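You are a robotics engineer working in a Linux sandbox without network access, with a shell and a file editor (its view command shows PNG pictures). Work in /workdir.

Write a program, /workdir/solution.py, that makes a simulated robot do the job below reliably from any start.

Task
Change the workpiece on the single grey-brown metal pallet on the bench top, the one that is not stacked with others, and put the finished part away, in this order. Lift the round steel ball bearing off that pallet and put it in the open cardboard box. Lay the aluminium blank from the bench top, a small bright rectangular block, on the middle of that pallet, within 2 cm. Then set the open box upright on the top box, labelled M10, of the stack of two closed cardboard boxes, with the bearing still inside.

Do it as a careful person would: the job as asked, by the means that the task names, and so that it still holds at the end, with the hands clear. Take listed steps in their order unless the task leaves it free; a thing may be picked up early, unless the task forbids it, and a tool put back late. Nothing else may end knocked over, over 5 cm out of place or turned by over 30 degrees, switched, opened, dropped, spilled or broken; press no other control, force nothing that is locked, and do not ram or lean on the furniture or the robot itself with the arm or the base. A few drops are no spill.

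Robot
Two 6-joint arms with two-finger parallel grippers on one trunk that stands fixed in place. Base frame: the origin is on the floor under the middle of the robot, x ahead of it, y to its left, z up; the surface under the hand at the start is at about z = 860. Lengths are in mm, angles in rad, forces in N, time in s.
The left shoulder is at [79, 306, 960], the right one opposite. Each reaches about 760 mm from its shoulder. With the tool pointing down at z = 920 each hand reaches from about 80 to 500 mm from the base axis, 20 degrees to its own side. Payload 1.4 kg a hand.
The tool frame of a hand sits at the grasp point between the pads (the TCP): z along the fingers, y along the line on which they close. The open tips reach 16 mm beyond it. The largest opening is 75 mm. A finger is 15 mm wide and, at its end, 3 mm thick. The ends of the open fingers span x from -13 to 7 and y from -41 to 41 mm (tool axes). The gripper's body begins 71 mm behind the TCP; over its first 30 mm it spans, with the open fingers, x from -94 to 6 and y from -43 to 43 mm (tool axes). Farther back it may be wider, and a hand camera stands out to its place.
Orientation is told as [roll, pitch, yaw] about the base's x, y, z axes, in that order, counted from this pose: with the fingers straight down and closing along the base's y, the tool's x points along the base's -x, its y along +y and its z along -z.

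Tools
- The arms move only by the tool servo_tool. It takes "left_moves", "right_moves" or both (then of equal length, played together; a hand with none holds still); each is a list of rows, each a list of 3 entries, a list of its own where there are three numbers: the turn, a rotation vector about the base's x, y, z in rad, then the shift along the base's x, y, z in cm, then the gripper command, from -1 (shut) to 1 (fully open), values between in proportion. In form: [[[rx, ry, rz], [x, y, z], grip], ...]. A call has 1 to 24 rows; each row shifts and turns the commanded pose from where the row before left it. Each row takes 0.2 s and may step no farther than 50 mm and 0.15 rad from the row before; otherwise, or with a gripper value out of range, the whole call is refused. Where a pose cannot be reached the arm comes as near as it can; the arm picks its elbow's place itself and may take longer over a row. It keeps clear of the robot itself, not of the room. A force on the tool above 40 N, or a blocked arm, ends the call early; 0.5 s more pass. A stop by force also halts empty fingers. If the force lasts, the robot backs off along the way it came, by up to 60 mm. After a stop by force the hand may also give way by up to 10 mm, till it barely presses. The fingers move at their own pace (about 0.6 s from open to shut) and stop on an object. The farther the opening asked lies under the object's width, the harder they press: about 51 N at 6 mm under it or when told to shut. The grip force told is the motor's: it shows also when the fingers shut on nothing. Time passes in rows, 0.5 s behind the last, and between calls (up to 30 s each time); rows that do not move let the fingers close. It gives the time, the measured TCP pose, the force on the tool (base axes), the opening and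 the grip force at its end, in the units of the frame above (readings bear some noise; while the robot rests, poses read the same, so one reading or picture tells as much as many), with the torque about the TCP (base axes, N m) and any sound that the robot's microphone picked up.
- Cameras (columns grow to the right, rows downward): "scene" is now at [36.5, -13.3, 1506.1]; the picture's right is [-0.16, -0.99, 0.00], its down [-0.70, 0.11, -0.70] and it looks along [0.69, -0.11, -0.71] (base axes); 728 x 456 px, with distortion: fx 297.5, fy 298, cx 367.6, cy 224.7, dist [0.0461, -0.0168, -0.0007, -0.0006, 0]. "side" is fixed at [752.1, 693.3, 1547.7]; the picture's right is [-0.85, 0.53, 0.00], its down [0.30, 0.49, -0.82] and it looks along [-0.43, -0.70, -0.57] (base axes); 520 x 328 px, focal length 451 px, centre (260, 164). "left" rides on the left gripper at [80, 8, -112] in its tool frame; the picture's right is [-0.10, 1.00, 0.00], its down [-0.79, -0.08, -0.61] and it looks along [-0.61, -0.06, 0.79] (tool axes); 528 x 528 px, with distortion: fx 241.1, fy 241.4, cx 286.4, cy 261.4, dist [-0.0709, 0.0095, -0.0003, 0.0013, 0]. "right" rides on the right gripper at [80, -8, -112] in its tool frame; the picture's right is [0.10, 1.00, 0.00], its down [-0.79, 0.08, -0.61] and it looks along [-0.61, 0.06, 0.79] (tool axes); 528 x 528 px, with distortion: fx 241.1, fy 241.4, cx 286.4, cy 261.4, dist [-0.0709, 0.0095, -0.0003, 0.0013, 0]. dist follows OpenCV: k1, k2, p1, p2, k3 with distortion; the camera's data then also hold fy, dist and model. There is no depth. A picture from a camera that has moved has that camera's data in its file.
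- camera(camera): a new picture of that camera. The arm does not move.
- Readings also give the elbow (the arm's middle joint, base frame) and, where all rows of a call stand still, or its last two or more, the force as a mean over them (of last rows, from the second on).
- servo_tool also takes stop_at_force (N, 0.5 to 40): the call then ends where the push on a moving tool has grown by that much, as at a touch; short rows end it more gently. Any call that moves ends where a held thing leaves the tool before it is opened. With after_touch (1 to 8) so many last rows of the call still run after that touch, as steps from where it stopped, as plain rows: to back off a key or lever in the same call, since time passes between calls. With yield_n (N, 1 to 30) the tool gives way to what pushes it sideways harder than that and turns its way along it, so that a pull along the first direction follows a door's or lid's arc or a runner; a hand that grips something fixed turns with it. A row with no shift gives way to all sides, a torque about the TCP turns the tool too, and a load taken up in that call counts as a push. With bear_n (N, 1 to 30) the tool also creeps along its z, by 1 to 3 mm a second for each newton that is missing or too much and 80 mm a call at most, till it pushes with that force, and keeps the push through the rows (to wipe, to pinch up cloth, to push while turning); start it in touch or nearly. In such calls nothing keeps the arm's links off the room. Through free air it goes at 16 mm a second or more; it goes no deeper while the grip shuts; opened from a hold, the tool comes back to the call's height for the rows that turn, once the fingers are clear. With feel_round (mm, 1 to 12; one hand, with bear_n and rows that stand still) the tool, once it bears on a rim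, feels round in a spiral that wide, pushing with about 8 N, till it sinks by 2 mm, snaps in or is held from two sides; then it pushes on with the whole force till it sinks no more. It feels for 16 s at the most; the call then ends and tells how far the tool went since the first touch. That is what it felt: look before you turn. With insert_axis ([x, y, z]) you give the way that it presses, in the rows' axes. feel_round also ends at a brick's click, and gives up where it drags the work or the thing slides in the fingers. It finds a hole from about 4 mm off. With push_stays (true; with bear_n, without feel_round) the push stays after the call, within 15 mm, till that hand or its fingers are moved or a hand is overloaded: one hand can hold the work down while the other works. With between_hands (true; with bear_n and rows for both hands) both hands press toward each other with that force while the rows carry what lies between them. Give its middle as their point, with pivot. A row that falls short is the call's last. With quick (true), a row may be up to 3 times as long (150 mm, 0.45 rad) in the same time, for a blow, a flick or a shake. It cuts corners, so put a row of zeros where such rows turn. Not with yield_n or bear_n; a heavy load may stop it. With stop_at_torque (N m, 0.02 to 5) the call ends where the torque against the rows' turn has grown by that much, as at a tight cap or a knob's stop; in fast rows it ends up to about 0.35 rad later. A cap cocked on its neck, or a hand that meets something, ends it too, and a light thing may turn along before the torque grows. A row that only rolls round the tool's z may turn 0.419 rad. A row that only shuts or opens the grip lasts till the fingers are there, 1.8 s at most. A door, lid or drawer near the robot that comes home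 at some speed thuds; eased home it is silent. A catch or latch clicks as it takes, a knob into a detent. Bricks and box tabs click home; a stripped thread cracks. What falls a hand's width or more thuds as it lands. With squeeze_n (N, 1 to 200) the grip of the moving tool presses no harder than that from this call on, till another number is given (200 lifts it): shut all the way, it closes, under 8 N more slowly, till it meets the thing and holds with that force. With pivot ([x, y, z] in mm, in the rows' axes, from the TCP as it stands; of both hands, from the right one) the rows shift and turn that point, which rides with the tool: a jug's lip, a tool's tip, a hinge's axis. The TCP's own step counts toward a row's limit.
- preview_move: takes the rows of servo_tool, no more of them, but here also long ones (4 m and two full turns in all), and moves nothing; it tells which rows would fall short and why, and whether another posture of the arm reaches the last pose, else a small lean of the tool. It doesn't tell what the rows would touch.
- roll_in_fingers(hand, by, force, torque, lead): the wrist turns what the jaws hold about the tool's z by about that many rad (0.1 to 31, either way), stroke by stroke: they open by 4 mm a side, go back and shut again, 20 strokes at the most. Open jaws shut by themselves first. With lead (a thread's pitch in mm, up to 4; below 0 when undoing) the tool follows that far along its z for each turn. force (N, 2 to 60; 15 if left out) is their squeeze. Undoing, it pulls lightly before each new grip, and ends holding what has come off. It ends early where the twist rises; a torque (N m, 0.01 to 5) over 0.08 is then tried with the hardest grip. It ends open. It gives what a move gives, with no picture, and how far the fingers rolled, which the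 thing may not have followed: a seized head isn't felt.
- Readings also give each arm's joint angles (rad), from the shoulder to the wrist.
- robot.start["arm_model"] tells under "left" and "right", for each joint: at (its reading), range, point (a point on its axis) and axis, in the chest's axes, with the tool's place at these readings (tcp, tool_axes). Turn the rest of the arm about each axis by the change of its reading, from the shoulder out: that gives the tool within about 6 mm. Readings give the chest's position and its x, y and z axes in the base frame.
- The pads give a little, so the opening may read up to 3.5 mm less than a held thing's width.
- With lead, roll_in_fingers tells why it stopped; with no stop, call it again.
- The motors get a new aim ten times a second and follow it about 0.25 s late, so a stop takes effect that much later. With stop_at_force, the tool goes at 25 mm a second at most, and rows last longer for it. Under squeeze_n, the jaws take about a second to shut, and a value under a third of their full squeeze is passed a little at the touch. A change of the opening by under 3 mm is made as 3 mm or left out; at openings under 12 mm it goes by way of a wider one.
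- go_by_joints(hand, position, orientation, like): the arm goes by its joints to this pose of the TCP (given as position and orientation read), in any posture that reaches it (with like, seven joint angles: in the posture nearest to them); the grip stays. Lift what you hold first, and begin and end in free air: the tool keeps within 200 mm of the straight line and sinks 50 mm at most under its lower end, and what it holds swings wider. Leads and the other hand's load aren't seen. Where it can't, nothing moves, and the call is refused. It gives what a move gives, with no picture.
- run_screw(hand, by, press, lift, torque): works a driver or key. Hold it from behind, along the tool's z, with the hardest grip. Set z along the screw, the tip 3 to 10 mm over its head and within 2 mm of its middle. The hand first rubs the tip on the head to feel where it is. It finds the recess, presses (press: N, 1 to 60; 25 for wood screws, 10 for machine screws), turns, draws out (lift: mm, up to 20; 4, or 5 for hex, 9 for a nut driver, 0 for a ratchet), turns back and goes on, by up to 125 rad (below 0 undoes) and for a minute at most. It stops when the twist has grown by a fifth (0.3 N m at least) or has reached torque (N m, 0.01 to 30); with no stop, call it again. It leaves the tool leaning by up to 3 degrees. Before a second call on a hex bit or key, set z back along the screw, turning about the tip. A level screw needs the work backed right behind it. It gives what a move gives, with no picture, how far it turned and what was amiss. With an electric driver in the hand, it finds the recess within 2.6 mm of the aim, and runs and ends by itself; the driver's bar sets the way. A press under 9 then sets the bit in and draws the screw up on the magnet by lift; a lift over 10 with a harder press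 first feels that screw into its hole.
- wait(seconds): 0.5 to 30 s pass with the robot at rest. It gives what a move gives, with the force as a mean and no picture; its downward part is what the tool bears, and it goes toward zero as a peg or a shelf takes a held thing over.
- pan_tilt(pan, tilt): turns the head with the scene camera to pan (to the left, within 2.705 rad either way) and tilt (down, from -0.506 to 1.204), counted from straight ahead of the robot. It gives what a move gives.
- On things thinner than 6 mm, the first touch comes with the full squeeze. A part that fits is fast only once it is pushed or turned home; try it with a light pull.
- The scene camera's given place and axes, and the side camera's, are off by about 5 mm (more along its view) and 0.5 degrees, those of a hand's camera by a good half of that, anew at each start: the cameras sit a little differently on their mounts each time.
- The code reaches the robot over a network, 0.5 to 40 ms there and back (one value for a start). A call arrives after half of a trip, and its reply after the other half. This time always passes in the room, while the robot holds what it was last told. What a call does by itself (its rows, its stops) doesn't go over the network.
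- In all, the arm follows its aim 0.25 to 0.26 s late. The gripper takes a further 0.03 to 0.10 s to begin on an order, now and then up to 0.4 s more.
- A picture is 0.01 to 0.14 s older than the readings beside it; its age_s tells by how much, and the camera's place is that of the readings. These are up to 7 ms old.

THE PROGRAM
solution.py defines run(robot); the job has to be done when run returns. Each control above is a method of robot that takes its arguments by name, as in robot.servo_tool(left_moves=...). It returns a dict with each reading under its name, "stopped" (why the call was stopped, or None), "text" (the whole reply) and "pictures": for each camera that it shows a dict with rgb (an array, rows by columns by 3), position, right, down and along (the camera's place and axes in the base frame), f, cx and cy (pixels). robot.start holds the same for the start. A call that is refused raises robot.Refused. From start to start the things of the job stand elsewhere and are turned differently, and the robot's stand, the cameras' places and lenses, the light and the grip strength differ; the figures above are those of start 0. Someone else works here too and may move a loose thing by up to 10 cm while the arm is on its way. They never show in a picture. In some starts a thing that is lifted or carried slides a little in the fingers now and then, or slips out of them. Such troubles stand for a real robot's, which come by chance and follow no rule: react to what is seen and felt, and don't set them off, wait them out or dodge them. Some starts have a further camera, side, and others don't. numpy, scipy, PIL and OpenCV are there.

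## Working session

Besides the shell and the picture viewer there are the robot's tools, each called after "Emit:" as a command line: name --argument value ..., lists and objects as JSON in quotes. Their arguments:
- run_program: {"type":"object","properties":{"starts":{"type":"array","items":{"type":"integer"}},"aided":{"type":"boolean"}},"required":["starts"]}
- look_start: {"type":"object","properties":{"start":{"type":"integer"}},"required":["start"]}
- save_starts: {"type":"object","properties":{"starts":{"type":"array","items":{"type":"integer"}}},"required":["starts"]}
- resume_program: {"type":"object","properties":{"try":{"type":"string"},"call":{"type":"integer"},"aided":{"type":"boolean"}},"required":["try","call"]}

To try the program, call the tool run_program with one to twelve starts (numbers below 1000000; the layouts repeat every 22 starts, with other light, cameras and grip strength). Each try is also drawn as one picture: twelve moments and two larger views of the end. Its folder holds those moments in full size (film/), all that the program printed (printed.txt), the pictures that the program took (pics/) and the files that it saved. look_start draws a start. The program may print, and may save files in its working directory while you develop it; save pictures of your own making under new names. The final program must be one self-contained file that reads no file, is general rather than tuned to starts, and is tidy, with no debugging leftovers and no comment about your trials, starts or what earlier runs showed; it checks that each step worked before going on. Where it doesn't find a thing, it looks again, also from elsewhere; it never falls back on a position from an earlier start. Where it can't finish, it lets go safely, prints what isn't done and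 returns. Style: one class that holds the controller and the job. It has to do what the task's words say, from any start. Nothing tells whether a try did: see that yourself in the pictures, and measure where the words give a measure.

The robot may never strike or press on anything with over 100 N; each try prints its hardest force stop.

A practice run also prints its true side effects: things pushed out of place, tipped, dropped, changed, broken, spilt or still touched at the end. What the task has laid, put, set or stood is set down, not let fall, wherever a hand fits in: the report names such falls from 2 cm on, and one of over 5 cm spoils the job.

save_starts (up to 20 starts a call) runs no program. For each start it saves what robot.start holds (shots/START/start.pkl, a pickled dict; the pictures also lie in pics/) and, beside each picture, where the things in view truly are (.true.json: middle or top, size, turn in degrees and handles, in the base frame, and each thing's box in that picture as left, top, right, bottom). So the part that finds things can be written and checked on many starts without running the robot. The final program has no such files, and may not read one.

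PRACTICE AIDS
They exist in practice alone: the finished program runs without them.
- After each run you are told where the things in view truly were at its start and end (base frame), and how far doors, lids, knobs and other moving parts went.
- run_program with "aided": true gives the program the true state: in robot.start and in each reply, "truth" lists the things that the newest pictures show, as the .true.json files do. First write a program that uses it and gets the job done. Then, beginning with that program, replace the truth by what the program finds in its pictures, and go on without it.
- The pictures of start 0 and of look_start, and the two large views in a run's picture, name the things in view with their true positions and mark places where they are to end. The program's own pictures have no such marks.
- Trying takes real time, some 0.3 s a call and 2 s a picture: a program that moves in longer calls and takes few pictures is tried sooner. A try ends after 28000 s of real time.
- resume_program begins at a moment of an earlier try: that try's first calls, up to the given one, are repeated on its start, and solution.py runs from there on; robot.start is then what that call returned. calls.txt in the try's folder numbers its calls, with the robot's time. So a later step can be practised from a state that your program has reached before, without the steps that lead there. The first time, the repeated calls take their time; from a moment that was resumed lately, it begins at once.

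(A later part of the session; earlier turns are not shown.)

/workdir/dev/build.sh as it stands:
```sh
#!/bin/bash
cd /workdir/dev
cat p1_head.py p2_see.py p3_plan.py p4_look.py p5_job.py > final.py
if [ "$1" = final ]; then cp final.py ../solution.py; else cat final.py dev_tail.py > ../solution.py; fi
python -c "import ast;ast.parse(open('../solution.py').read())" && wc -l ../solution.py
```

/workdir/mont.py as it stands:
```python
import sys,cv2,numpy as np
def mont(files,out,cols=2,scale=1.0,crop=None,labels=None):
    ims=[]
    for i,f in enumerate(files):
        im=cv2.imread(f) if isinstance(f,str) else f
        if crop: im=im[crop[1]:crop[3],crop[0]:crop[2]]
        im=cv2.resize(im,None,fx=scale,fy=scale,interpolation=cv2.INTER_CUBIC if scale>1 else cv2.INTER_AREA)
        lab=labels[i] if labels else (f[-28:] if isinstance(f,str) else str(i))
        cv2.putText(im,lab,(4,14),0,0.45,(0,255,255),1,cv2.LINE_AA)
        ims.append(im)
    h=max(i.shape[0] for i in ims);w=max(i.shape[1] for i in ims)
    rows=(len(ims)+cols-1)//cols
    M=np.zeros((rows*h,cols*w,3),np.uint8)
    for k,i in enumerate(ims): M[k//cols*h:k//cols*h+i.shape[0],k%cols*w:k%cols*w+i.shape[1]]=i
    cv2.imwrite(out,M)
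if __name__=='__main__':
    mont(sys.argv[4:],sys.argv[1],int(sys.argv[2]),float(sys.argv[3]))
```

```bash
cd /workdir/dev; cat t_way.py; echo ------; cat t_gap.py; echo -----; cat t_repick.py; echo ----; cat ../nt.sh; cat t_health.py
```

```text
from rp import *
def revive(c):
    st=copy.deepcopy(c['state']); J=PalletChange(Fake(st['readings']))
    for k,v in st.items(): setattr(J,k,v)
    J.chart=c['chart']; return J
def carry(J,c):
    h=J.held['right']; plan={'box':J.plan_into_box,'pallet':J.plan_onto_pallet,'bench':J.plan_aside}[c['onto']]('right',J.things,h.grip)
    return np.array([J.true_pose('right')]+J.route('right',plan.above)),plan
C=pickle.load(open('/workdir/dev/carries.pkl','rb'))
if __name__=='__main__':
    for onto in ('box','pallet','bench'):
        R=[]
        for c in C:
            if c['onto']==onto:
                J=revive(c); t=time.time(); way,plan=carry(J,c); t=time.time()-t; h=J.held['right']; F=way@h.grip
                th=J.without(J.things,h.name)
                over=(np.abs(inward(J.things['box'],F[:,:3,3])[:,:2])<(100,80)).all(1).any()
                R.append('%d:%.0f/%.0f/%.0f/m%.0f%s'%(c['layout'],max(foot_of(h.name,f) for f in F)-BENCH,np.linalg.norm(np.diff(F[:,:3,3],axis=0),axis=1).sum(),min(J.clearance('right',way,50,th).min(),J.load_room('right',way,th).min()),J.bench_margin(F[3:,:3,3]).min(),'B' if over and onto!='box' else ''))
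        print(onto,'layout:top/length/room/margin',' '.join(R),'%.1fs'%t)
------
from rp import *
D=load('018_start1028'); c=[s['call'] for s in D['snaps'] if s['camera']=='scene'][0]
J,sn=at(D,c); J.chart_bench(J.take_view('scene'))
c=[s['call'] for s in D['snaps'] if s['camera']=='scene'][1]
ch=J.chart; J,sn=at(D,[s['call'] for s in D['snaps'] if s['camera']=='right'][0]); J.chart=ch
print({n:f[:3,3].round() for n,f in J.things.items()})
off=J.things['pallet'][:3,3]-(570,-270,860); off[2]=0
J.things['box']=pose(np.array([586,11,860])+off,turn(2,88*DEG))
J.things['bearing']=pose(np.array([574,-140,860])+off)
print('into box',J.plan_into_box('right',J.things).ease)
for hand in SIDES:
    print(hand,'with box',J.plan_pick(hand,'bearing',J.things,25*DEG).ease,'without',J.plan_pick(hand,'bearing',J.without(J.things,'box'),25*DEG).ease)
th=J.without(J.things,'box','blank')
for y in (-143,-138,-130,-120,-105):
    print(y,[round(J.plan_pick('right','bearing',{**th,'bearing':pose(np.array([x,y,860])+off)},25*DEG).ease,2) for x in range(500,641,20)])
t=time.time(); s=J.plan_shift(J.things,[BEARING_STEP,BLANK_STEP,BOX_STEP],0.1); print(s,time.time()-t)
-----
import sys
sys.argv=sys.argv[:1]
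exec(open('/workdir/dev/rp.py').read().split("if __name__")[0])
D=load('014_start27'); J,sn=at(D,49); J.chart_bench(J.take_view('scene'))
print(np.linalg.inv(J.things['box'])@J.things['bearing'])
t=time.time(); p=J.plan_into_box('right',J.things); print(p.ease,p.tilt/DEG,time.time()-t)
t=time.time(); p=J.plan_pick('right','bearing',J.things,p.tilt); print(p.ease,time.time()-t)
for hand in SIDES:
  print(hand)
  for y in range(45,-46,-15):
    row=[]
    for x in range(-66,67,22):
        th=dict(J.things); th['bearing']=J.things['box']@pose((x,y,WALL))
        row.append(J.plan_pick(hand,'bearing',th,25*DEG).ease)
    print(y,np.round(row,2))
----
#!/bin/bash
# nt.sh RUN [from to] [all]
f=$(ls -d /workdir/runs/$1*|head -1)/notes.txt
awk -v a=${2:-0} -v b=${3:-9999} '$1>=a && $1<=b' $f | ( [ -n "$4" ] && cat || grep -v "servo" ) | sed 's/  */ /g; s/\[ /[/g' | cut -c1-190
import sys,glob,re,pickle,numpy as np
for d in sorted(sum((glob.glob('/workdir/runs/%s*'%a) for a in sys.argv[1:]),[])):
    L=open(d+'/notes.txt').read().split('\n'); out=[]; maxF=0; seq=''
    for i,l in enumerate(L):
        n=l.split()[0] if l.split() else ''
        m=re.search(r'(PICK \w+|MOVE_BOX \w+|PUT_BACK|SETBACK)',l)
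        if m: seq+={'PICK bearing':'r','PICK blank':'k','MOVE_BOX bench':'b','MOVE_BOX top':'T','PUT_BACK':'P','SETBACK':'!'}[m.group(1)]
        if ' OFF ' in l: out.append(n+' '+re.sub(' +',' ',l[l.index('OFF'):]))
        if 'MISS' in l: out.append(n+' '+re.search(r'look \w+',l).group(0)+' '+re.search(r'MISS \[.*?\]',l).group(0))
        if 'Traceback' in l: out.append('TRACEBACK')
        for m in re.finditer(r'(\w+)\[([^\]]*)\] tilt (\d+)/(\d+)',l):
            if abs(int(m.group(3))-int(m.group(4)))>3: out.append('%s %s tilt %s/%s'%(n,m.group(1),m.group(3),m.group(4)))
        m=re.search(r'F \[([^\]]*)\]',l)
        if m:
            F=np.linalg.norm([float(x) for x in m.group(1).split()]); maxF=max(maxF,F)
            if F>17: out.append('%s F%.0f'%(n,F))
        if 'RELEASE' in l and 'SETBACK' not in L[i-1]:
            g=[float(x) for x in re.search(r'got \[([^\]]*)\]',L[i+1]).group(1).split()]
            if np.linalg.norm(g)>5: out.append('%s jump %s'%(n,g))
        if 'SET_DOWN' in l:
            for j in (1,2):
                m=re.search(r'tilt (\d+)/(\d+)',L[i-j])
                if m and 'box[' in L[i-j] and j==1 and int(m.group(2))>3: out.append('%s setdown tilt %s'%(n,m.group(2)))
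    print(d.split('/')[-1],seq,'F%.0f'%maxF,'; '.join(out))
```

```bash
cd /workdir/dev; ./build.sh; cat rp.py | head -40
```

```text
1810 ../solution.py
import sys,glob,pickle,time,copy
exec(compile(open('/workdir/dev/final.py').read(),'final.py','exec'))
Setback=RuntimeError
sys.path.insert(0,'/workdir'); from lib0 import truth,start
from mont import mont
np.set_printoptions(precision=2,suppress=True,linewidth=170)
class Fake:
    def __init__(s,st): s.start=st; s.rep=st
    def camera(s,camera): return s.rep
def load(run_):
    d=sorted(glob.glob('/workdir/runs/%s*'%run_))[0]; return pickle.load(open(d+'/log.pkl','rb'))
def at(D,call,when='after'):
    sn=[s for s in D['snaps'] if s['call']==call][0]; st=copy.deepcopy(sn[when])
    rob=Fake(st['readings']); rob.rep=sn['rep']; J=PalletChange(rob)
    for k,v in st.items(): setattr(J,k,v)
    if 'head mount' in J.errors: J.errors={k.replace('head','scene'):v for k,v in J.errors.items()}
    return J,sn
def overlay(J,v,names=None):
    im=v.rgb[...,::-1].copy(); eye=J.camera_pose(v); fr=dict(J.things); names=list(names or J.things)
    if v.camera in SIDES: fr['fingers']=J.true_pose(v.camera); names=['fingers']+names
    if names:
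      S,o=J.visible_edges(v,eye,fr,names)
      if len(S):
        m=J.match_edges(v,eye,S,3); tol=0.6+0.3*np.linalg.norm(m.pull,axis=1)
        for u,d,c,t in zip(J.project(v,eye,S[:,0]),m.miss,m.clarity,tol): cv2.circle(im,tuple((u*8).astype(int)),9,(0,255,0) if abs(d)<1.3*t and c>0 else (0,0,255),-1,cv2.LINE_AA,3)
    cs,_=cv2.findContours(v.covered.astype(np.uint8),cv2.RETR_LIST,cv2.CHAIN_APPROX_NONE); cv2.drawContours(im,cs,-1,(255,200,0),1)
    return im
if __name__=='__main__':
    ims=[];labs=[]
    for a in sys.argv[3:]:
        r,cs=a.split(':'); D=load(r)
        for c in cs.split(','):
            J,sn=at(D,int(c)); ims.append(overlay(J,J.take_view(sn['camera']))); labs.append(r+':'+c)
    mont(ims,'/workdir/v/a.png',int(sys.argv[1]),float(sys.argv[2]),labels=labs)
```

Emit:
run_program --starts '[3036,3037,3038,3039,3040,3041,3042,3043,3044,3045,3046]'

```text
start 3036: the program ran to its end; ended at 185 s after 118 calls; force stops 0; side effects: none; picture: runs/027_start3036/film.png
truly, at the start (base frame, mm): ball bearing middle [470.0, -320.0, 899.0], turned 0.0 degrees; packing box middle [544.0, -12.0, 900.0], turned -27.0 degrees; aluminium blank middle [365.0, -88.0, 870.0], turned -3.0 degrees; pallet middle [461.0, -320.0, 876.0], turned 0.0 degrees; stud box middle [480.0, 220.0, 965.0], turned 0.0 degrees; left bench drawer middle [483.0, 453.0, 711.0], slid to 0.0 (shut 0.0, open 380.0); stud box middle [480.0, 220.0, 895.0], turned 90.0 degrees; sanding block middle [630.0, 580.0, 875.0], turned -80.0 degrees; dowel pin middle [620.0, -355.0, 895.0], turned 0.0 degrees; middle bench drawer middle [483.0, -100.0, 711.0], slid to 0.0 (shut 0.0, open 380.0); dowel block middle [620.0, -400.0, 875.0], turned -90.0 degrees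; dowel pin middle [650.0, -300.0, 887.0], turned 0.0 degrees; steel plate middle [655.0, 720.0, 870.0], turned 0.0 degrees; marker start button middle [782.0, 530.0, 900.0], slid to -0.0 (shut 0.0, open 4.0); right bench drawer middle [483.0, -653.0, 711.0], slid to 0.0 (shut 0.0, open 380.0)
truly, at the end (base frame, mm): ball bearing middle [477.0, 217.0, 1011.0], turned 73.0 degrees; packing box middle [479.0, 220.0, 1040.0], turned 1.0 degrees; aluminium blank middle [466.0, -321.0, 902.0], turned -5.0 degrees; pallet middle [461.0, -320.0, 876.0], turned 0.0 degrees; stud box middle [480.0, 220.0, 965.0], turned 0.0 degrees; stud box middle [480.0, 220.0, 895.0], turned 90.0 degrees
truly, parts that move: left bench drawer slides from 0 (shut) to 380 (open) mm: 0 at the start, 0 to 0 on the way, 0 at the end; middle bench drawer slides from 0 (shut) to 380 (open) mm: 0 at the start, 0 to 0 on the way, 0 at the end; marker start button slides from 0 (shut) to 4 (open) mm: -0 at the start, -0 to -0 on the way, -0 at the end; right bench drawer slides from 0 (shut) to 380 (open) mm: 0 at the start, 0 to 0 on the way, 0 at the end; heater switch turns from 0 (shut) to 90 (open) degrees: 0 at the start, 0 to 0 on the way, 0 at the end; cell stop button slides from 0 (shut) to 6 (open) mm: 0 at the start, 0 to 0 on the way, 0 at the end; gauge lifting handle slides from 0 (shut) to 42 (open) mm: -0 at the start, -0 to -0 on the way, -0 at the end
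The job is done.

start 3037: the program ran to its end; ended at 269 s after 167 calls; force stops 0; side effects: none; picture: runs/027_start3037/film.png
truly, at the start (base frame, mm): ball bearing middle [520.0, -220.0, 899.0], turned 0.0 degrees; packing box middle [571.0, 32.0, 900.0], turned -19.0 degrees; aluminium blank middle [391.0, 69.0, 870.0], turned 51.0 degrees; pallet middle [511.0, -220.0, 876.0], turned 0.0 degrees; stud box middle [530.0, 320.0, 965.0], turned 0.0 degrees; stud box middle [530.0, 320.0, 895.0], turned 90.0 degrees; dowel pin middle [670.0, -300.0, 895.0], turned 0.0 degrees; dowel block middle [670.0, -300.0, 875.0], turned -90.0 degrees; dowel pin middle [670.0, -255.0, 895.0], turned 0.0 degrees; right bench drawer middle [533.0, -553.0, 711.0], slid to 0.0 (shut 0.0, open 380.0); left bench drawer middle [533.0, 553.0, 711.0], slid to 0.0 (shut 0.0, open 380.0); dowel pin middle [700.0, -200.0, 887.0], turned 0.0 degrees; middle bench drawer middle [533.0, 0.0, 711.0], slid to 0.0 (shut 0.0, open 380.0); job card middle [690.0, -530.0, 860.0], turned -90.0 degrees
truly, at the end (base frame, mm): ball bearing middle [529.0, 322.0, 1011.0], turned 79.0 degrees; packing box middle [531.0, 324.0, 1040.0], turned 0.0 degrees; aluminium blank middle [518.0, -221.0, 902.0], turned 9.0 degrees; pallet middle [511.0, -220.0, 876.0], turned 0.0 degrees; stud box middle [530.0, 320.0, 965.0], turned 0.0 degrees; stud box middle [530.0, 320.0, 895.0], turned 90.0 degrees
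truly, parts that move: right bench drawer slides from 0 (shut) to 380 (open) mm: 0 at the start, 0 to 0 on the way, 0 at the end; left bench drawer slides from 0 (shut) to 380 (open) mm: 0 at the start, 0 to 0 on the way, 0 at the end; middle bench drawer slides from 0 (shut) to 380 (open) mm: 0 at the start, 0 to 0 on the way, 0 at the end; heater switch turns from 0 (shut) to 90 (open) degrees: 0 at the start, 0 to 0 on the way, 0 at the end; gauge lifting handle slides from 0 (shut) to 42 (open) mm: -0 at the start, -0 to -0 on the way, -0 at the end
Setback: the box isn't where it was
Setback: the bearing isn't seen to rest on the box
The job is done.

start 3038: the program ran to its end; ended at 229 s after 162 calls; force stops 0; side effects: none; picture: runs/027_start3038/film.png
truly, at the start (base frame, mm): ball bearing middle [520.0, -220.0, 899.0], turned 0.0 degrees; packing box middle [590.0, 64.0, 900.0], turned 98.0 degrees; aluminium blank middle [390.0, -43.0, 870.0], turned 43.0 degrees; pallet middle [511.0, -220.0, 876.0], turned 0.0 degrees; stud box middle [530.0, 320.0, 965.0], turned 0.0 degrees; stud box middle [530.0, 320.0, 895.0], turned 90.0 degrees; dowel pin middle [670.0, -300.0, 895.0], turned 0.0 degrees; dowel block middle [670.0, -300.0, 875.0], turned -90.0 degrees; dowel pin middle [670.0, -255.0, 895.0], turned 0.0 degrees; left bench drawer middle [533.0, 553.0, 711.0], slid to 0.0 (shut 0.0, open 380.0); right bench drawer middle [533.0, -553.0, 711.0], slid to 0.0 (shut 0.0, open 380.0); dowel pin middle [700.0, -200.0, 887.0], turned 0.0 degrees; middle bench drawer middle [533.0, 0.0, 711.0], slid to 0.0 (shut 0.0, open 380.0)
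truly, at the end (base frame, mm): ball bearing middle [530.0, 317.0, 1011.0], turned 76.0 degrees; packing box middle [530.0, 322.0, 1040.0], turned -180.0 degrees; aluminium blank middle [521.0, -221.0, 902.0], turned 10.0 degrees; pallet middle [511.0, -220.0, 876.0], turned 0.0 degrees; stud box middle [530.0, 320.0, 965.0], turned 0.0 degrees; stud box middle [530.0, 320.0, 895.0], turned 90.0 degrees
truly, parts that move: left bench drawer slides from 0 (shut) to 380 (open) mm: 0 at the start, 0 to 0 on the way, 0 at the end; right bench drawer slides from 0 (shut) to 380 (open) mm: 0 at the start, 0 to 0 on the way, 0 at the end; middle bench drawer slides from 0 (shut) to 380 (open) mm: 0 at the start, 0 to 0 on the way, 0 at the end; heater switch turns from 0 (shut) to 90 (open) degrees: 0 at the start, 0 to 0 on the way, 0 at the end; gauge lifting handle slides from 0 (shut) to 42 (open) mm: -0 at the start, -0 to -0 on the way, -0 at the end
The job is done.

start 3039: the program ran to its end; ended at 231 s after 160 calls; force stops 0; side effects: none; picture: runs/027_start3039/film.png
truly, at the start (base frame, mm): ball bearing middle [520.0, -270.0, 899.0], turned 0.0 degrees; packing box middle [578.0, 11.0, 900.0], turned 97.0 degrees; aluminium blank middle [406.0, -45.0, 870.0], turned -75.0 degrees; pallet middle [511.0, -270.0, 876.0], turned 0.0 degrees; stud box middle [530.0, 270.0, 965.0], turned 0.0 degrees; stud box middle [530.0, 270.0, 895.0], turned 90.0 degrees; left bench drawer middle [533.0, 503.0, 711.0], slid to 0.0 (shut 0.0, open 380.0); dowel pin middle [670.0, -305.0, 895.0], turned 0.0 degrees; dowel pin middle [670.0, -350.0, 895.0], turned 0.0 degrees; dowel block middle [670.0, -350.0, 875.0], turned -90.0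 degrees; middle bench drawer middle [533.0, -50.0, 711.0], slid to 0.0 (shut 0.0, open 380.0); dowel pin middle [700.0, -250.0, 887.0], turned 0.0 degrees; right bench drawer middle [533.0, -603.0, 711.0], slid to 0.0 (shut 0.0, open 380.0)
truly, at the end (base frame, mm): ball bearing middle [527.0, 269.0, 1011.0], turned 105.0 degrees; packing box middle [528.0, 271.0, 1040.0], turned -180.0 degrees; aluminium blank middle [521.0, -269.0, 902.0], turned -87.0 degrees; pallet middle [511.0, -270.0, 876.0], turned 0.0 degrees; stud box middle [530.0, 270.0, 965.0], turned 0.0 degrees; stud box middle [530.0, 270.0, 895.0], turned 90.0 degrees
truly, parts that move: left bench drawer slides from 0 (shut) to 380 (open) mm: 0 at the start, 0 to 0 on the way, 0 at the end; middle bench drawer slides from 0 (shut) to 380 (open) mm: 0 at the start, 0 to 0 on the way, 0 at the end; right bench drawer slides from 0 (shut) to 380 (open) mm: 0 at the start, 0 to 0 on the way, 0 at the end; heater switch turns from 0 (shut) to 90 (open) degrees: 0 at the start, 0 to 0 on the way, 0 at the end; gauge lifting handle slides from 0 (shut) to 42 (open) mm: -0 at the start, -0 to -0 on the way, -0 at the end
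The job is done.

start 3040: the program ran to its end; ended at 218 s after 147 calls; force stops 0; side effects: none; picture: runs/027_start3040/film.png
truly, at the start (base frame, mm): ball bearing middle [570.0, -270.0, 899.0], turned 0.0 degrees; packing box middle [607.0, 11.0, 900.0], turned 96.0 degrees; aluminium blank middle [437.0, -64.0, 870.0], turned 137.0 degrees; pallet middle [561.0, -270.0, 876.0], turned 0.0 degrees; stud box middle [580.0, 270.0, 965.0], turned 0.0 degrees; stud box middle [580.0, 270.0, 895.0], turned 90.0 degrees; dowel pin middle [720.0, -305.0, 895.0], turned 0.0 degrees; dowel pin middle [720.0, -350.0, 895.0], turned 0.0 degrees; dowel block middle [720.0, -350.0, 875.0], turned -90.0 degrees; dowel pin middle [750.0, -250.0, 887.0], turned 0.0 degrees; middle bench drawer middle [583.0, -50.0, 711.0], slid to 0.0 (shut 0.0, open 380.0); left bench drawer middle [583.0, 503.0, 711.0], slid to 0.0 (shut 0.0, open 380.0); right bench drawer middle [583.0, -603.0, 711.0], slid to 0.0 (shut 0.0, open 380.0); job card middle [740.0, -580.0, 860.0], turned -90.0 degrees
truly, at the end (base frame, mm): ball bearing middle [577.0, 302.0, 1011.0], turned 84.0 degrees; packing box middle [580.0, 271.0, 1040.0], turned -179.0 degrees; aluminium blank middle [570.0, -271.0, 902.0], turned 93.0 degrees; pallet middle [561.0, -270.0, 876.0], turned 0.0 degrees; stud box middle [580.0, 270.0, 965.0], turned 0.0 degrees
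truly, parts that move: middle bench drawer slides from 0 (shut) to 380 (open) mm: 0 at the start, 0 to 0 on the way, 0 at the end; left bench drawer slides from 0 (shut) to 380 (open) mm: 0 at the start, 0 to 0 on the way, 0 at the end; right bench drawer slides from 0 (shut) to 380 (open) mm: 0 at the start, 0 to 0 on the way, 0 at the end; heater switch turns from 0 (shut) to 90 (open) degrees: 0 at the start, 0 to 0 on the way, 0 at the end; gauge lifting handle slides from 0 (shut) to 42 (open) mm: -0 at the start, -0 to -0 on the way, -0 at the end
The job is done.

start 3041: the program ran to its end; ended at 211 s after 131 calls; force stops 0; side effects: none; picture: runs/027_start3041/film.png
truly, at the start (base frame, mm): ball bearing middle [470.0, -320.0, 899.0], turned 0.0 degrees; packing box middle [561.0, -24.0, 900.0], turned -60.0 degrees; aluminium blank middle [336.0, -161.0, 870.0], turned 124.0 degrees; pallet middle [461.0, -320.0, 876.0], turned 0.0 degrees; stud box middle [480.0, 220.0, 965.0], turned 0.0 degrees; left bench drawer middle [483.0, 453.0, 711.0], slid to 0.0 (shut 0.0, open 380.0); stud box middle [480.0, 220.0, 895.0], turned 90.0 degrees; sanding block middle [630.0, 580.0, 875.0], turned -80.0 degrees; dowel pin middle [620.0, -355.0, 895.0], turned 0.0 degrees; middle bench drawer middle [483.0, -100.0, 711.0], slid to 0.0 (shut 0.0, open 380.0); dowel pin middle [620.0, -400.0, 895.0], turned 0.0 degrees; dowel block middle [620.0, -400.0, 875.0], turned -90.0 degrees; dowel pin middle [650.0, -300.0, 887.0], turned 0.0 degrees; steel plate middle [655.0, 720.0, 870.0], turned 0.0 degrees; marker start button middle [782.0, 530.0, 900.0], slid to -0.0 (shut 0.0, open 4.0); right bench drawer middle [483.0,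 -653.0, 711.0], slid to 0.0 (shut 0.0, open 380.0)
truly, at the end (base frame, mm): ball bearing middle [472.0, 220.0, 1011.0], turned 85.0 degrees; packing box middle [476.0, 220.0, 1040.0], turned 1.0 degrees; aluminium blank middle [467.0, -321.0, 902.0], turned 176.0 degrees; pallet middle [461.0, -320.0, 876.0], turned 0.0 degrees; stud box middle [480.0, 220.0, 965.0], turned 0.0 degrees; stud box middle [480.0, 220.0, 895.0], turned 90.0 degrees
truly, parts that move: left bench drawer slides from 0 (shut) to 380 (open) mm: 0 at the start, 0 to 0 on the way, 0 at the end; middle bench drawer slides from 0 (shut) to 380 (open) mm: 0 at the start, 0 to 0 on the way, 0 at the end; marker start button slides from 0 (shut) to 4 (open) mm: -0 at the start, -0 to -0 on the way, -0 at the end; right bench drawer slides from 0 (shut) to 380 (open) mm: 0 at the start, 0 to 0 on the way, 0 at the end; heater switch turns from 0 (shut) to 90 (open) degrees: 0 at the start, 0 to 0 on the way, 0 at the end; cell stop button slides from 0 (shut) to 6 (open) mm: 0 at the start, 0 to 0 on the way, 0 at the end; gauge lifting handle slides from 0 (shut) to 42 (open) mm: -0 at the start, -0 to -0 on the way, -0 at the end
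Setback: the right hand was stopped: stopped in row 7 (right hand): the held thing left the tool; the commanded pose is now the measured one
The job is done.

start 3042: the program ran to its end; ended at 263 s after 173 calls; force stops 0; side effects: none; picture: runs/027_start3042/film.png
truly, at the start (base frame, mm): ball bearing middle [520.0, -270.0, 899.0], turned 0.0 degrees; packing box middle [624.0, 3.0, 900.0], turned 71.0 degrees; aluminium blank middle [456.0, -85.0, 870.0], turned -22.0 degrees; pallet middle [511.0, -270.0, 876.0], turned 0.0 degrees; stud box middle [530.0, 270.0, 965.0], turned 0.0 degrees; stud box middle [530.0, 270.0, 895.0], turned 90.0 degrees; left bench drawer middle [533.0, 503.0, 711.0], slid to 0.0 (shut 0.0, open 380.0); dowel pin middle [670.0, -305.0, 895.0], turned 0.0 degrees; dowel pin middle [670.0, -350.0, 895.0], turned 0.0 degrees; dowel block middle [670.0, -350.0, 875.0], turned -90.0 degrees; middle bench drawer middle [533.0, -50.0, 711.0], slid to 0.0 (shut 0.0, open 380.0); dowel pin middle [700.0, -250.0, 887.0], turned 0.0 degrees; right bench drawer middle [533.0, -603.0, 711.0], slid to 0.0 (shut 0.0, open 380.0)
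truly, at the end (base frame, mm): ball bearing middle [535.0, 271.0, 1011.0], turned 80.0 degrees; packing box middle [533.0, 270.0, 1040.0], turned 180.0 degrees; aluminium blank middle [522.0, -271.0, 902.0], turned -87.0 degrees; pallet middle [511.0, -270.0, 876.0], turned 0.0 degrees; stud box middle [530.0, 270.0, 965.0], turned 0.0 degrees; stud box middle [530.0, 270.0, 895.0], turned 90.0 degrees
truly, parts that move: left bench drawer slides from 0 (shut) to 380 (open) mm: 0 at the start, 0 to 0 on the way, 0 at the end; middle bench drawer slides from 0 (shut) to 380 (open) mm: 0 at the start, 0 to 0 on the way, 0 at the end; right bench drawer slides from 0 (shut) to 380 (open) mm: 0 at the start, 0 to 0 on the way, 0 at the end; heater switch turns from 0 (shut) to 90 (open) degrees: 0 at the start, 0 to 0 on the way, 0 at the end; cell stop button slides from 0 (shut) to 6 (open) mm: 0 at the start, 0 to 0 on the way, 0 at the end; reset button slides from 0 (shut) to 4 (open) mm: -0 at the start, -0 to -0 on the way, -0 at the end; gauge lifting handle slides from 0 (shut) to 42 (open) mm: -0 at the start, -0 to -0 on the way, -0 at the end
Setback: the bearing isn't where it was
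The job is done.

start 3043: the program ran to its end; ended at 251 s after 174 calls; force stops 0; side effects: none; picture: runs/027_start3043/film.png
truly, at the start (base frame, mm): ball bearing middle [520.0, -220.0, 899.0], turned 0.0 degrees; packing box middle [576.0, -6.0, 900.0], turned -176.0 degrees; aluminium blank middle [394.0, -58.0, 870.0], turned 19.0 degrees; pallet middle [511.0, -220.0, 876.0], turned 0.0 degrees; stud box middle [530.0, 320.0, 965.0], turned 0.0 degrees; stud box middle [530.0, 320.0, 895.0], turned 90.0 degrees; dowel pin middle [670.0, -300.0, 895.0], turned 0.0 degrees; dowel block middle [670.0, -300.0, 875.0], turned -90.0 degrees; dowel pin middle [670.0, -255.0, 895.0], turned 0.0 degrees; right bench drawer middle [533.0, -553.0, 711.0], slid to 0.0 (shut 0.0, open 380.0); left bench drawer middle [533.0, 553.0, 711.0], slid to 0.0 (shut 0.0, open 380.0); dowel pin middle [700.0, -200.0, 887.0], turned 0.0 degrees; middle bench drawer middle [533.0, 0.0, 711.0], slid to 0.0 (shut 0.0, open 380.0); job card middle [690.0, -530.0, 860.0], turned -90.0 degrees
truly, at the end (base frame, mm): ball bearing middle [531.0, 320.0, 1011.0], turned 83.0 degrees; packing box middle [530.0, 321.0, 1040.0], turned 180.0 degrees; aluminium blank middle [521.0, -222.0, 902.0], turned 10.0 degrees; pallet middle [511.0, -220.0, 876.0], turned 0.0 degrees; stud box middle [530.0, 320.0, 965.0], turned 0.0 degrees; stud box middle [530.0, 320.0, 895.0], turned 90.0 degrees
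truly, parts that move: right bench drawer slides from 0 (shut) to 380 (open) mm: 0 at the start, 0 to 0 on the way, 0 at the end; left bench drawer slides from 0 (shut) to 380 (open) mm: 0 at the start, 0 to 0 on the way, 0 at the end; middle bench drawer slides from 0 (shut) to 380 (open) mm: 0 at the start, 0 to 0 on the way, 0 at the end; heater switch turns from 0 (shut) to 90 (open) degrees: 0 at the start, 0 to 0 on the way, 0 at the end; cell stop button slides from 0 (shut) to 6 (open) mm: 0 at the start, 0 to 0 on the way, 0 at the end; gauge lifting handle slides from 0 (shut) to 42 (open) mm: -0 at the start, -0 to -0 on the way, -0 at the end; marker start button slides from 0 (shut) to 4 (open) mm: -0 at the start, -0 to -0 on the way, -0 at the end; marker guard door turns from 0 (shut) to 110 (open) degrees: 0 at the start, 0 to 0 on the way, 0 at the end
Setback: the bearing isn't where it was
The job is done.

start 3044: the program ran to its end; ended at 309 s after 205 calls; force stops 0; side effects: none; picture: runs/027_start3044/film.png
truly, at the start (base frame, mm): ball bearing middle [520.0, -220.0, 899.0], turned 0.0 degrees; packing box middle [614.0, 98.0, 900.0], turned -166.0 degrees; aluminium blank middle [417.0, -12.0, 870.0], turned 122.0 degrees; pallet middle [511.0, -220.0, 876.0], turned 0.0 degrees; stud box middle [530.0, 320.0, 965.0], turned 0.0 degrees; stud box middle [530.0, 320.0, 895.0], turned 90.0 degrees; dowel pin middle [670.0, -300.0, 895.0], turned 0.0 degrees; dowel block middle [670.0, -300.0, 875.0], turned -90.0 degrees; dowel pin middle [670.0, -255.0, 895.0], turned 0.0 degrees; right bench drawer middle [533.0, -553.0, 711.0], slid to 0.0 (shut 0.0, open 380.0); left bench drawer middle [533.0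, 553.0, 711.0], slid to 0.0 (shut 0.0, open 380.0); dowel pin middle [700.0, -200.0, 887.0], turned 0.0 degrees; middle bench drawer middle [533.0, 0.0, 711.0], slid to 0.0 (shut 0.0, open 380.0); job card middle [690.0, -530.0, 860.0], turned -90.0 degrees
truly, at the end (base frame, mm): ball bearing middle [534.0, 323.0, 1011.0], turned 58.0 degrees; packing box middle [533.0, 324.0, 1040.0], turned -180.0 degrees; aluminium blank middle [517.0, -219.0, 902.0], turned -171.0 degrees; pallet middle [511.0, -220.0, 876.0], turned 0.0 degrees; stud box middle [530.0, 320.0, 965.0], turned 0.0 degrees; stud box middle [530.0, 320.0, 895.0], turned 90.0 degrees
truly, parts that move: right bench drawer slides from 0 (shut) to 380 (open) mm: 0 at the start, 0 to 0 on the way, 0 at the end; left bench drawer slides from 0 (shut) to 380 (open) mm: 0 at the start, 0 to 0 on the way, 0 at the end; middle bench drawer slides from 0 (shut) to 380 (open) mm: 0 at the start, 0 to 0 on the way, 0 at the end; heater switch turns from 0 (shut) to 90 (open) degrees: 0 at the start, 0 to 0 on the way, 0 at the end; gauge lifting handle slides from 0 (shut) to 42 (open) mm: -0 at the start, -0 to -0 on the way, -0 at the end; marker start button slides from 0 (shut) to 4 (open) mm: -0 at the start, -0 to -0 on the way, -0 at the end; marker guard door turns from 0 (shut) to 110 (open) degrees: 0 at the start, 0 to 0 on the way, 0 at the end
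The job is done.

start 3045: the program ran to its end; ended at 232 s after 158 calls; force stops 0; side effects: none; picture: runs/027_start3045/film.png
truly, at the start (base frame, mm): ball bearing middle [470.0, -270.0, 899.0], turned 0.0 degrees; packing box middle [617.0, -11.0, 900.0], turned 15.0 degrees; aluminium blank middle [357.0, -110.0, 870.0], turned -73.0 degrees; pallet middle [461.0, -270.0, 876.0], turned 0.0 degrees; stud box middle [480.0, 270.0, 965.0], turned 0.0 degrees; dowel pin middle [620.0, -305.0, 895.0], turned 0.0 degrees; dowel pin middle [620.0, -350.0, 895.0], turned 0.0 degrees; dowel block middle [620.0, -350.0, 875.0], turned -90.0 degrees; stud box middle [480.0, 270.0, 895.0], turned 90.0 degrees; dowel pin middle [650.0, -250.0, 887.0], turned 0.0 degrees; middle bench drawer middle [483.0, -50.0, 711.0], slid to 0.0 (shut 0.0, open 380.0); right bench drawer middle [483.0, -603.0, 711.0], slid to 0.0 (shut 0.0, open 380.0); left bench drawer middle [483.0, 503.0, 711.0], slid to 0.0 (shut 0.0, open 380.0); job card middle [640.0, -580.0, 860.0], turned -90.0 degrees; oil pad tin middle [750.0, -340.0, 869.0], turned -90.0 degrees
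truly, at the end (base frame, mm): ball bearing middle [482.0, 272.0, 1011.0], turned 70.0 degrees; packing box middle [481.0, 270.0, 1040.0], turned -1.0 degrees; aluminium blank middle [470.0, -271.0, 902.0], turned -177.0 degrees; pallet middle [461.0, -270.0, 876.0], turned 0.0 degrees; stud box middle [480.0, 270.0, 965.0], turned 0.0 degrees; stud box middle [480.0, 270.0, 895.0], turned 90.0 degrees
truly, parts that move: middle bench drawer slides from 0 (shut) to 380 (open) mm: 0 at the start, 0 to 0 on the way, 0 at the end; right bench drawer slides from 0 (shut) to 380 (open) mm: 0 at the start, 0 to 0 on the way, 0 at the end; left bench drawer slides from 0 (shut) to 380 (open) mm: 0 at the start, 0 to 0 on the way, 0 at the end; heater switch turns from 0 (shut) to 90 (open) degrees: 0 at the start, 0 to 0 on the way, 0 at the end; cell stop button slides from 0 (shut) to 6 (open) mm: 0 at the start, 0 to 0 on the way, 0 at the end; gauge lifting handle slides from 0 (shut) to 42 (open) mm: -0 at the start, -0 to -0 on the way, -0 at the end; reset button slides from 0 (shut) to 4 (open) mm: -0 at the start, -0 to -0 on the way, -0 at the end; marker guard door turns from 0 (shut) to 110 (open) degrees: 0 at the start, 0 to 0 on the way, 0 at the end
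The job is done.

start 3046: the program ran to its end; ended at 270 s after 182 calls; force stops 0; side effects: none; picture: runs/027_start3046/film.png
truly, at the start (base frame, mm): ball bearing middle [520.0, -220.0, 899.0], turned 0.0 degrees; packing box middle [557.0, 81.0, 900.0], turned 91.0 degrees; aluminium blank middle [386.0, -66.0, 870.0], turned -7.0 degrees; pallet middle [511.0, -220.0, 876.0], turned 0.0 degrees; stud box middle [530.0, 320.0, 965.0], turned 0.0 degrees; stud box middle [530.0, 320.0, 895.0], turned 90.0 degrees; dowel pin middle [670.0, -300.0, 895.0], turned 0.0 degrees; dowel block middle [670.0, -300.0, 875.0], turned -90.0 degrees; dowel pin middle [670.0, -255.0, 895.0], turned 0.0 degrees; left bench drawer middle [533.0, 553.0, 711.0], slid to 0.0 (shut 0.0, open 380.0); right bench drawer middle [533.0, -553.0, 711.0], slid to 0.0 (shut 0.0, open 380.0); dowel pin middle [700.0, -200.0, 887.0], turned 0.0 degrees; middle bench drawer middle [533.0, 0.0, 711.0], slid to 0.0 (shut 0.0, open 380.0); job card middle [690.0, -530.0, 860.0], turned -90.0 degrees
truly, at the end (base frame, mm): ball bearing middle [535.0, 323.0, 1011.0], turned 86.0 degrees; packing box middle [535.0, 322.0, 1040.0], turned -180.0 degrees; aluminium blank middle [520.0, -220.0, 902.0], turned 10.0 degrees; pallet middle [511.0, -220.0, 876.0], turned 0.0 degrees; stud box middle [530.0, 320.0, 965.0], turned 0.0 degrees; stud box middle [530.0, 320.0, 895.0], turned 90.0 degrees
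truly, parts that move: left bench drawer slides from 0 (shut) to 380 (open) mm: 0 at the start, 0 to 0 on the way, 0 at the end; right bench drawer slides from 0 (shut) to 380 (open) mm: 0 at the start, 0 to 0 on the way, 0 at the end; middle bench drawer slides from 0 (shut) to 380 (open) mm: 0 at the start, 0 to 0 on the way, 0 at the end; heater switch turns from 0 (shut) to 90 (open) degrees: 0 at the start, 0 to 0 on the way, 0 at the end; gauge lifting handle slides from 0 (shut) to 42 (open) mm: -0 at the start, -0 to -0 on the way, -0 at the end
Setback: the right hand was stopped: stopped in row 2 (right hand): the held thing left the tool; the commanded pose is now the measured one
The job is done.
```

```bash
cd /workdir/dev; python t_health.py 027; ../nt.sh 027_start3037 | cut -c1-170 | sed -n 1,70p
```

```text
027_start3036 rkT F14 101 look scene MISS ['top box']; 118 look scene MISS ['top box']
027_start3037 b!br!kT F16 89 look right MISS ['bearing']
027_start3038 brkT F14 
027_start3039 brkT F12 
027_start3040 brkT F15 140 jump [4.2, 0.9, 3.8]; 144 look left MISS ['bearing']
027_start3041 rk!kT F15 
027_start3042 br!rkT F14 
027_start3043 br!rkT F16 
027_start3044 kbrkT F14 6 look scene MISS ['bearing']
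027_start3045 brkT F17 
027_start3046 br!rkT F16 
 4 15.8 WORK
 6 17.0 look scene ('top box', 'box', 'pallet', 'blank', 'bearing') | 10 fits ; top 0.87/427 box 0.79/734 pal 0.83/265 bla 0.72/127 bea 0.97/83 | 7.4s
 6 17.0 GAUGE left
 8 30.9 look left () | fin 0.94/417 top 0.92/686 box 0.72/925 pal 0.66/278 bla 0.83/246 bea 0.33/83 low 0.95/342 ; fin 0.94/417 top 0.92/686 box 0.72/924 pal 0.66/278 bla
 9 39.9 GAUGE right
 11 44.9 look right () | fin 0.85/406 top 0.83/298 box 0.80/722 pal 0.88/442 bla 0.80/176 bea 0.95/132 low 0.80/191 | 2.0s
 12 51.9 MOVE_BOX bench
 15 63.0 look left ('box',) | fin 0.86/410 box 0.85/1238 ; fin 0.86/410 box 0.85/1234 ; fin 0.86/410 box 0.85/1234 ; fin 0.86/410 box 0.85/1238 pal 0.92/501 bea 0.61/194 
 15 63.0 SETBACK the box isn't where it was
 16 72.3 WORK
 18 73.3 look scene ('top box', 'box', 'pallet', 'blank', 'bearing') | top 0.87/427 box 0.81/677 pal 0.84/264 bla 0.74/127 bea 0.97/82 low 0.92/238 | 0.3s
 18 73.3 MOVE_BOX bench
 21 96.4 look right ('box',) | fin 0.80/392 top 0.79/236 box 0.91/1757 bla 0.75/331 low 0.78/242 | 0.9s
 23 98.0 look right ('box',) | fin 0.87/391 top 0.88/258 box 0.90/1642 bla 0.76/310 low 0.78/257 | 0.2s
 28 102.4 look right ('box',) | fin 0.92/232 top 0.90/159 box 0.98/736 bla 0.83/199 low 0.93/228 | 0.5s
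 32 105.2 look right ('box',) | fin 0.89/266 top 0.94/206 box 0.97/736 bla 0.84/200 low 0.89/267 | 0.4s
 32 105.2 GRASP right box 4.0
 36 108.2 look right () | fin 0.66/216 box 0.99/676 ; fin 0.66/224 box 0.99/693 ; fin 0.66/216 top 0.88/206 box 0.98/676 bla 0.80/207 low 0.89/217 | 1.0s
 37 108.2 look scene () | box 0.81/297 ; box 0.83/294 ; top 0.87/427 box 0.80/297 pal 0.86/110 bla 0.73/127 bea 0.97/82 low 0.93/238 | 0.2s
 41 115.2 look right () | fin 0.64/228 box 0.99/674 ; fin 0.64/228 box 0.99/690 ; fin 0.64/228 top 0.93/375 box 0.99/673 low 0.90/570 | 0.9s
 42 115.2 look scene () | box 0.73/242 ; box 0.75/242 ; top 0.86/418 box 0.72/242 pal 0.94/110 bla 0.67/102 bea 0.97/42 low 0.94/205 | 0.2s
 42 115.2 SET_DOWN right 860.0
 53 124.8 RELEASE right
 56 127.7 look right ('box',) | fin 0.78/395 top 0.95/369 box 0.86/1696 low 0.85/510 | 0.5s
 57 133.2 WORK
 59 134.3 look scene ('top box', 'box', 'pallet', 'blank', 'bearing') | top 0.87/427 box 0.81/767 pal 0.85/264 bla 0.69/127 bea 0.97/83 low 0.93/238 | 0.3s
 59 134.3 PICK bearing
 62 141.5 look right ('bearing',) | fin 0.93/406 box 0.83/1007 pal 0.96/626 bea 0.94/287 | 0.5s
 66 144.2 look right ('bearing',) | fin 0.91/407 box 0.79/928 pal 0.98/608 bea 0.94/297 | 0.1s
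 69 146.3 look right ('bearing',) | fin 0.91/407 box 0.90/717 pal 0.96/681 bea 0.94/287 | 0.2s
 71 147.6 look right ('bearing',) | fin 0.91/407 box 0.98/392 pal 0.96/758 bea 0.92/281 | 0.1s
 71 147.6 GRASP right bearing 52
 75 152.2 look right () | fin 0.88/363 bea 0.95/263 ; fin 0.88/370 bea 0.97/262 ; fin 0.88/363 box 0.83/1012 pal 0.99/530 bea 0.95/264 | 0.6s
 75 152.2 LAY box
 78 160.3 look right ('box',) | fin 0.76/363 bea 0.96/263 ; fin 0.76/371 bea 0.96/264 ; fin 0.76/363 top 0.95/206 box 0.80/2400 bea 0.96/263 low 0.91/102 | 0.8s
 78 160.3 SET_DOWN right 864.914888734828
 85 167.8 RELEASE right
 89 171.8 look right ('bearing',) MISS ['bearing'] | fin 0.83/404 top 0.96/206 box 0.83/2532 low 0.85/112 | 0.5s
 89 171.8 SETBACK the bearing isn't seen to rest on the box
 90 177.3 WORK
 92 178.3 look scene ('top box', 'box', 'pallet', 'blank', 'bearing') | top 0.87/427 box 0.79/767 pal 0.84/265 bla 0.71/127 low 0.93/238 ; bea 0.98/77 ; top 0.87/427 box 
 92 178.3 PICK blank
 95 185.6 look right ('blank',) | fin 0.94/403 top 0.76/196 box 0.83/1104 bla 0.92/332 low 0.85/269 | 0.7s
 98 187.8 look right ('blank',) | fin 0.93/402 top 0.92/127 box 0.83/1008 bla 0.96/347 low 0.86/278 | 0.2s
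101 189.9 look right ('blank',) | fin 0.94/403 top 0.91/100 box 0.90/777 bla 0.93/363 low 0.87/266 | 0.2s
103 191.4 look right ('blank',) | fin 0.82/403 box 0.96/571 bla 0.94/375 low 0.98/152 | 0.2s
103 191.4 GRASP right blank 40
107 196.8 look right () | fin 0.84/348 bla 0.97/239 ; fin 0.84/344 bla 0.98/240 ; fin 0.84/348 top 0.85/84 box 0.89/1323 bla 0.97/239 low 0.90/86 | 0.7s
107 196.8 LAY pallet
110 204.8 look right ('pallet',) | fin 0.81/351 bla 0.98/243 ; fin 0.82/351 bla 0.99/243 ; fin 0.81/351 box 0.84/857 pal 0.97/700 bla 0.98/243 | 0.9s
113 207.2 look right ('pallet',) | fin 0.85/350 bla 0.96/249 ; fin 0.85/350 bla 0.96/249 ; fin 0.85/350 box 0.84/815 pal 0.97/689 bla 0.96/249 | 0.5s
113 207.2 SET_DOWN right 892.1892468039465
120 213.1 RELEASE right
124 215.9 look right ('blank',) | fin 0.89/408 box 0.87/638 pal 0.95/728 bla 0.96/362 | 0.5s
125 221.5 WORK
127 222.5 look scene ('top box', 'box', 'pallet', 'blank', 'bearing') | top 0.87/427 box 0.79/767 pal 0.85/265 bla 0.80/116 low 0.92/238 bea 0.98/77 | 0.2s
127 222.5 MOVE_BOX top box
130 229.1 look left ('box',) | fin 0.88/412 box 0.84/1724 pal 0.88/139 bla 0.82/113 bea 0.90/228 | 0.9s
133 231.5 look left ('box',) | fin 0.89/413 box 0.85/1752 pal 0.93/138 bla 0.74/111 bea 0.89/224 | 0.1s
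137 235.0 look left ('box',) | fin 0.84/132 box 0.99/440 pal 0.92/39 | 0.6s
137 235.0 GRASP left box 4.0
142 239.5 look left () | fin 0.46/69 box 0.99/421 ; fin 0.46/69 box 1.00/420 ; fin 0.47/69 box 0.99/421 pal 0.92/106 | 1.4s
143 239.5 look scene ('top box',) | box 0.80/347 ; box 0.81/347 ; top 0.71/124 box 0.80/347 pal 0.85/265 bla 0.77/116 low 0.92/71 | 0.2s
146 244.3 look left () | fin 0.55/69 box 0.99/376 ; fin 0.55/69 box 0.99/376 ; fin 0.54/69 box 0.99/377 pal 0.95/205 bla 0.75/137 | 1.6s
147 244.3 look scene ('top box',) | box 0.84/426 ; box 0.87/397 ; top 0.80/189 box 0.84/426 pal 0.83/265 bla 0.78/116 low 0.95/183 | 0.2s
151 251.4 look left () | fin 0.35/69 box 0.99/444 ; fin 0.34/69 box 0.99/445 ; fin 0.34/69 box 0.99/444 | 1.2s
152 251.4 look scene ('top box',) | box 0.75/332 ; box 0.75/332 ; top 0.84/260 box 0.74/332 pal 0.83/265 bla 0.77/116 low 0.90/238 | 0.2s
152 251.4 SET_DOWN left 1000.4204692104141
160 259.1 RELEASE left
163 262.2 look left ('box',) | fin 0.86/413 box 0.83/1612 pal 0.89/39 low 0.96/102 bea 0.93/80 | 0.6s
```

```bash
cd /workdir/dev; ../nt.sh 027_start3037 75 92 all; ../nt.sh 027_start3042 50 95 | cut -c1-170; ../nt.sh 027_start3043 50 95 | cut -c1-170;  python rp.py 2 1 027_start3037:78,89
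```

```text
 75 152.2 look right () | fin 0.88/363 bea 0.95/263 ; fin 0.88/370 bea 0.97/262 ; fin 0.88/363 box 0.83/1012 pal 0.99/530 bea 0.95/264 | 0.6s
 75 152.2 LAY box
 76 159.6 servo r 22 ask [38.6 249.5 4.6] got [41.7 244.1 9. ] at [553.8 24.7 988.4] tilt 53 F [-1.4 -1.5 -0.1] w 50.9 
 77 160.3 servo r 1 ask [-0.3 3.7 -6.6] got [-1.1 3.4 -6.2] at [552.7 28.1 982.1] tilt 53 F [-3. -4.5 -2.2] w 50.9 
 78 160.3 look right ('box',) | fin 0.76/363 bea 0.96/263 ; fin 0.76/371 bea 0.96/264 ; fin 0.76/363 top 0.95/206 box 0.80/2400 bea 0.96/263 low 0.91/102 | 0.8s
 78 160.3 SET_DOWN right 864.914888734828
 79 163.3 servo r 8 ask [1.2 0.4 -80.3] got [0.5 2.5 -73.7] at [555. 32. 907.4] tilt 38 F [-13. -7.8 -3.4] w 50.9 
 80 164.0 servo r 1 ask [-0.8 -3.1 -5.3] got [-0.2 -2.6 -5.5] at [554.8 29.3 902. ] tilt 36 F [-3.7 -1.5 -2.4] w 50.9 
 81 164.8 servo r 1 ask [-0.7 -0.4 -11.7] got [-1.6 -1.4 -14.4] at [553.2 27.9 887.6] tilt 36 F [3.4 2.7 0.2] w 50.9 
 82 165.5 servo r 1 ask [0. 0. -3.] got [0.1 -0. -2.4] at [553.2 27.9 885.2] tilt 36 F [-2.5 -0.9 -0.1] w 50.9 
 83 166.3 servo r 1 ask [0. 0. -3.] got [0.2 0.2 -2.5] at [553.4 28.1 882.7] tilt 36 F [2.7 3.1 0.4] w 50.9 
 84 167.0 servo r 1 ask [0. 0. -3.] got [2.1 1.4 -0.6] at [555.6 29.5 882.1] tilt 36 F [5.6 4.7 3. ] w 50.9 
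 85 167.8 servo r 1 ask [0. 0. -3.] got [0.8 0.5 0. ] at [556.4 30. 882.1] tilt 37 F [8.8 7. 2.9] w 50.9 
 85 167.8 RELEASE right
 86 168.7 servo r 1 ask [0. 0. 0.] got [0.5 1.3 -0.1] at [556.9 31.3 882. ] tilt 37 F [5.6 4.3 2.4] w 63.8 
 87 171.0 servo r 9 ask [-4.2 -3. 100.4] got [-1.5 -4. 91. ] at [555.4 27.4 973. ] tilt 52 F [-0.9 -0.8 -1.1] w 63.8 
 88 171.8 servo r 1 ask [-1. 2. 8.1] got [-1.1 1.1 3.3] at [554.2 28.5 976.4] tilt 52 F [-5. -4.1 -3.1] w 63.8 
 89 171.8 look right ('bearing',) MISS ['bearing'] | fin 0.83/404 top 0.96/206 box 0.83/2532 low 0.85/112 | 0.5s
 89 171.8 SETBACK the bearing isn't seen to rest on the box
 90 177.3 servo r 22 ask [-339.7 -530.4 96.9] got [-343.4 -520.1 112.7] at [210.3 -490.2 1088.7] tilt 21 F [0. 2.7 -5.4] w 63.8 
 90 177.3 WORK
 92 178.3 look scene ('top box', 'box', 'pallet', 'blank', 'bearing') | top 0.87/427 box 0.79/767 pal 0.84/265 bla 0.71/127 low 0.93/238 ; bea 0.98/77 ; top 0.87/427 box 0.79/767 pal 0.85/26
 92 178.3 PICK blank
 51 112.7 look right ('bearing',) | fin 0.92/414 box 0.89/311 pal 0.98/635 bea 0.96/306 | 0.5s
 56 116.2 look right ('bearing',) | fin 0.92/414 box 0.84/321 pal 0.99/641 bea 0.96/293 | 0.2s
 59 117.8 look right ('bearing',) | fin 0.93/415 box 0.83/310 pal 0.99/663 bea 0.96/300 | 0.2s
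 62 119.8 look right ('bearing',) | fin 0.91/414 box 0.87/249 pal 0.93/596 bea 0.23/299 ; fin 0.91/414 box 0.87/250 pal 0.93/597 ; fin 0.92/414 bea 0.95/185 ; fin 0.91/41
 62 119.8 SETBACK the bearing isn't where it was
 64 126.9 WORK
 66 127.9 look scene ('top box', 'box', 'pallet', 'blank', 'bearing') | top 0.85/460 box 0.76/849 pal 0.81/271 bla 0.92/130 bea 0.95/84 low 0.92/263 | 0.3s
 66 127.9 PICK bearing
 70 136.4 look right ('bearing',) | fin 0.88/415 pal 0.98/434 bea 0.96/286 | 0.3s
 73 138.6 look right ('bearing',) | fin 0.93/415 pal 0.99/479 bea 0.94/290 | 0.1s
 75 140.1 look right ('bearing',) | fin 0.83/415 pal 0.99/441 bea 0.92/301 | 0.1s
 75 140.1 GRASP right bearing 52
 79 144.4 look right () | fin 0.89/375 bea 0.91/280 ; fin 0.89/379 bea 0.94/285 ; fin 0.89/375 pal 0.99/521 bea 0.91/280 | 0.7s
 79 144.4 LAY box
 82 152.3 look right ('box',) | fin 0.81/382 bea 0.92/282 ; fin 0.81/386 bea 0.94/286 ; fin 0.81/382 top 0.84/366 box 0.85/2568 bea 0.92/282 low 0.97/100 | 0.9s
 82 152.3 SET_DOWN right 864.4665489713417
 89 160.0 RELEASE right
 93 164.7 look right ('bearing',) | fin 0.92/412 top 0.85/379 box 0.83/2717 bea 0.88/312 low 0.90/145 | 0.7s
 94 170.4 WORK
 51 98.5 look scene ('top box', 'box', 'pallet', 'blank', 'bearing') | top 0.84/445 box 0.79/819 pal 0.86/279 bla 0.80/133 bea 0.96/87 low 0.89/248 | 0.3s
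 51 98.5 PICK bearing
 54 105.3 look right ('bearing',) | fin 0.89/421 box 0.83/658 pal 0.98/670 bea 0.95/291 | 0.6s
 59 108.8 look right ('bearing',) | fin 0.90/421 box 0.84/674 pal 0.99/630 bea 0.94/299 | 0.2s
 64 112.0 look right ('bearing',) | fin 0.90/421 box 0.83/671 pal 0.99/622 bea 0.95/301 | 0.1s
 68 115.0 look right ('bearing',) | fin 0.87/422 box 0.84/607 pal 0.96/655 bea 0.07/302 ; fin 0.87/422 box 0.85/607 pal 0.96/655 ; fin 0.87/422 bea 0.94/343 ; fin 0.88/42
 68 115.0 SETBACK the bearing isn't where it was
 71 122.9 WORK
 73 123.9 look scene ('top box', 'box', 'pallet', 'blank', 'bearing') | top 0.85/445 box 0.79/819 pal 0.86/261 bla 0.80/133 bea 0.97/88 low 0.91/248 | 0.3s
 73 123.9 PICK bearing
 77 131.4 look right ('bearing',) | fin 0.94/422 box 1.00/85 pal 0.97/507 bea 0.95/303 | 0.4s
 80 133.3 look right ('bearing',) | fin 0.92/422 box 0.95/128 pal 0.97/506 bea 0.96/303 | 0.1s
 84 136.0 look right ('bearing',) | fin 0.87/421 box 1.00/77 pal 0.96/485 bea 0.96/300 | 0.1s
 87 138.0 look right ('bearing',) | fin 0.85/422 pal 0.95/754 bea 0.92/296 | 0.1s
 87 138.0 GRASP right bearing 52
 91 142.3 look right () | fin 0.85/382 bea 0.91/286 ; fin 0.85/386 bea 0.93/285 ; fin 0.85/382 box 0.97/134 pal 0.98/412 bea 0.92/286 | 0.6s
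 91 142.3 LAY box
 94 150.1 look right ('box',) | fin 0.86/383 bea 0.91/279 ; fin 0.85/383 bea 0.92/282 ; fin 0.87/382 top 0.83/260 box 0.84/2485 bea 0.91/279 low 0.95/82 | 1.0s
 94 150.1 SET_DOWN right 864.6558923645254
```

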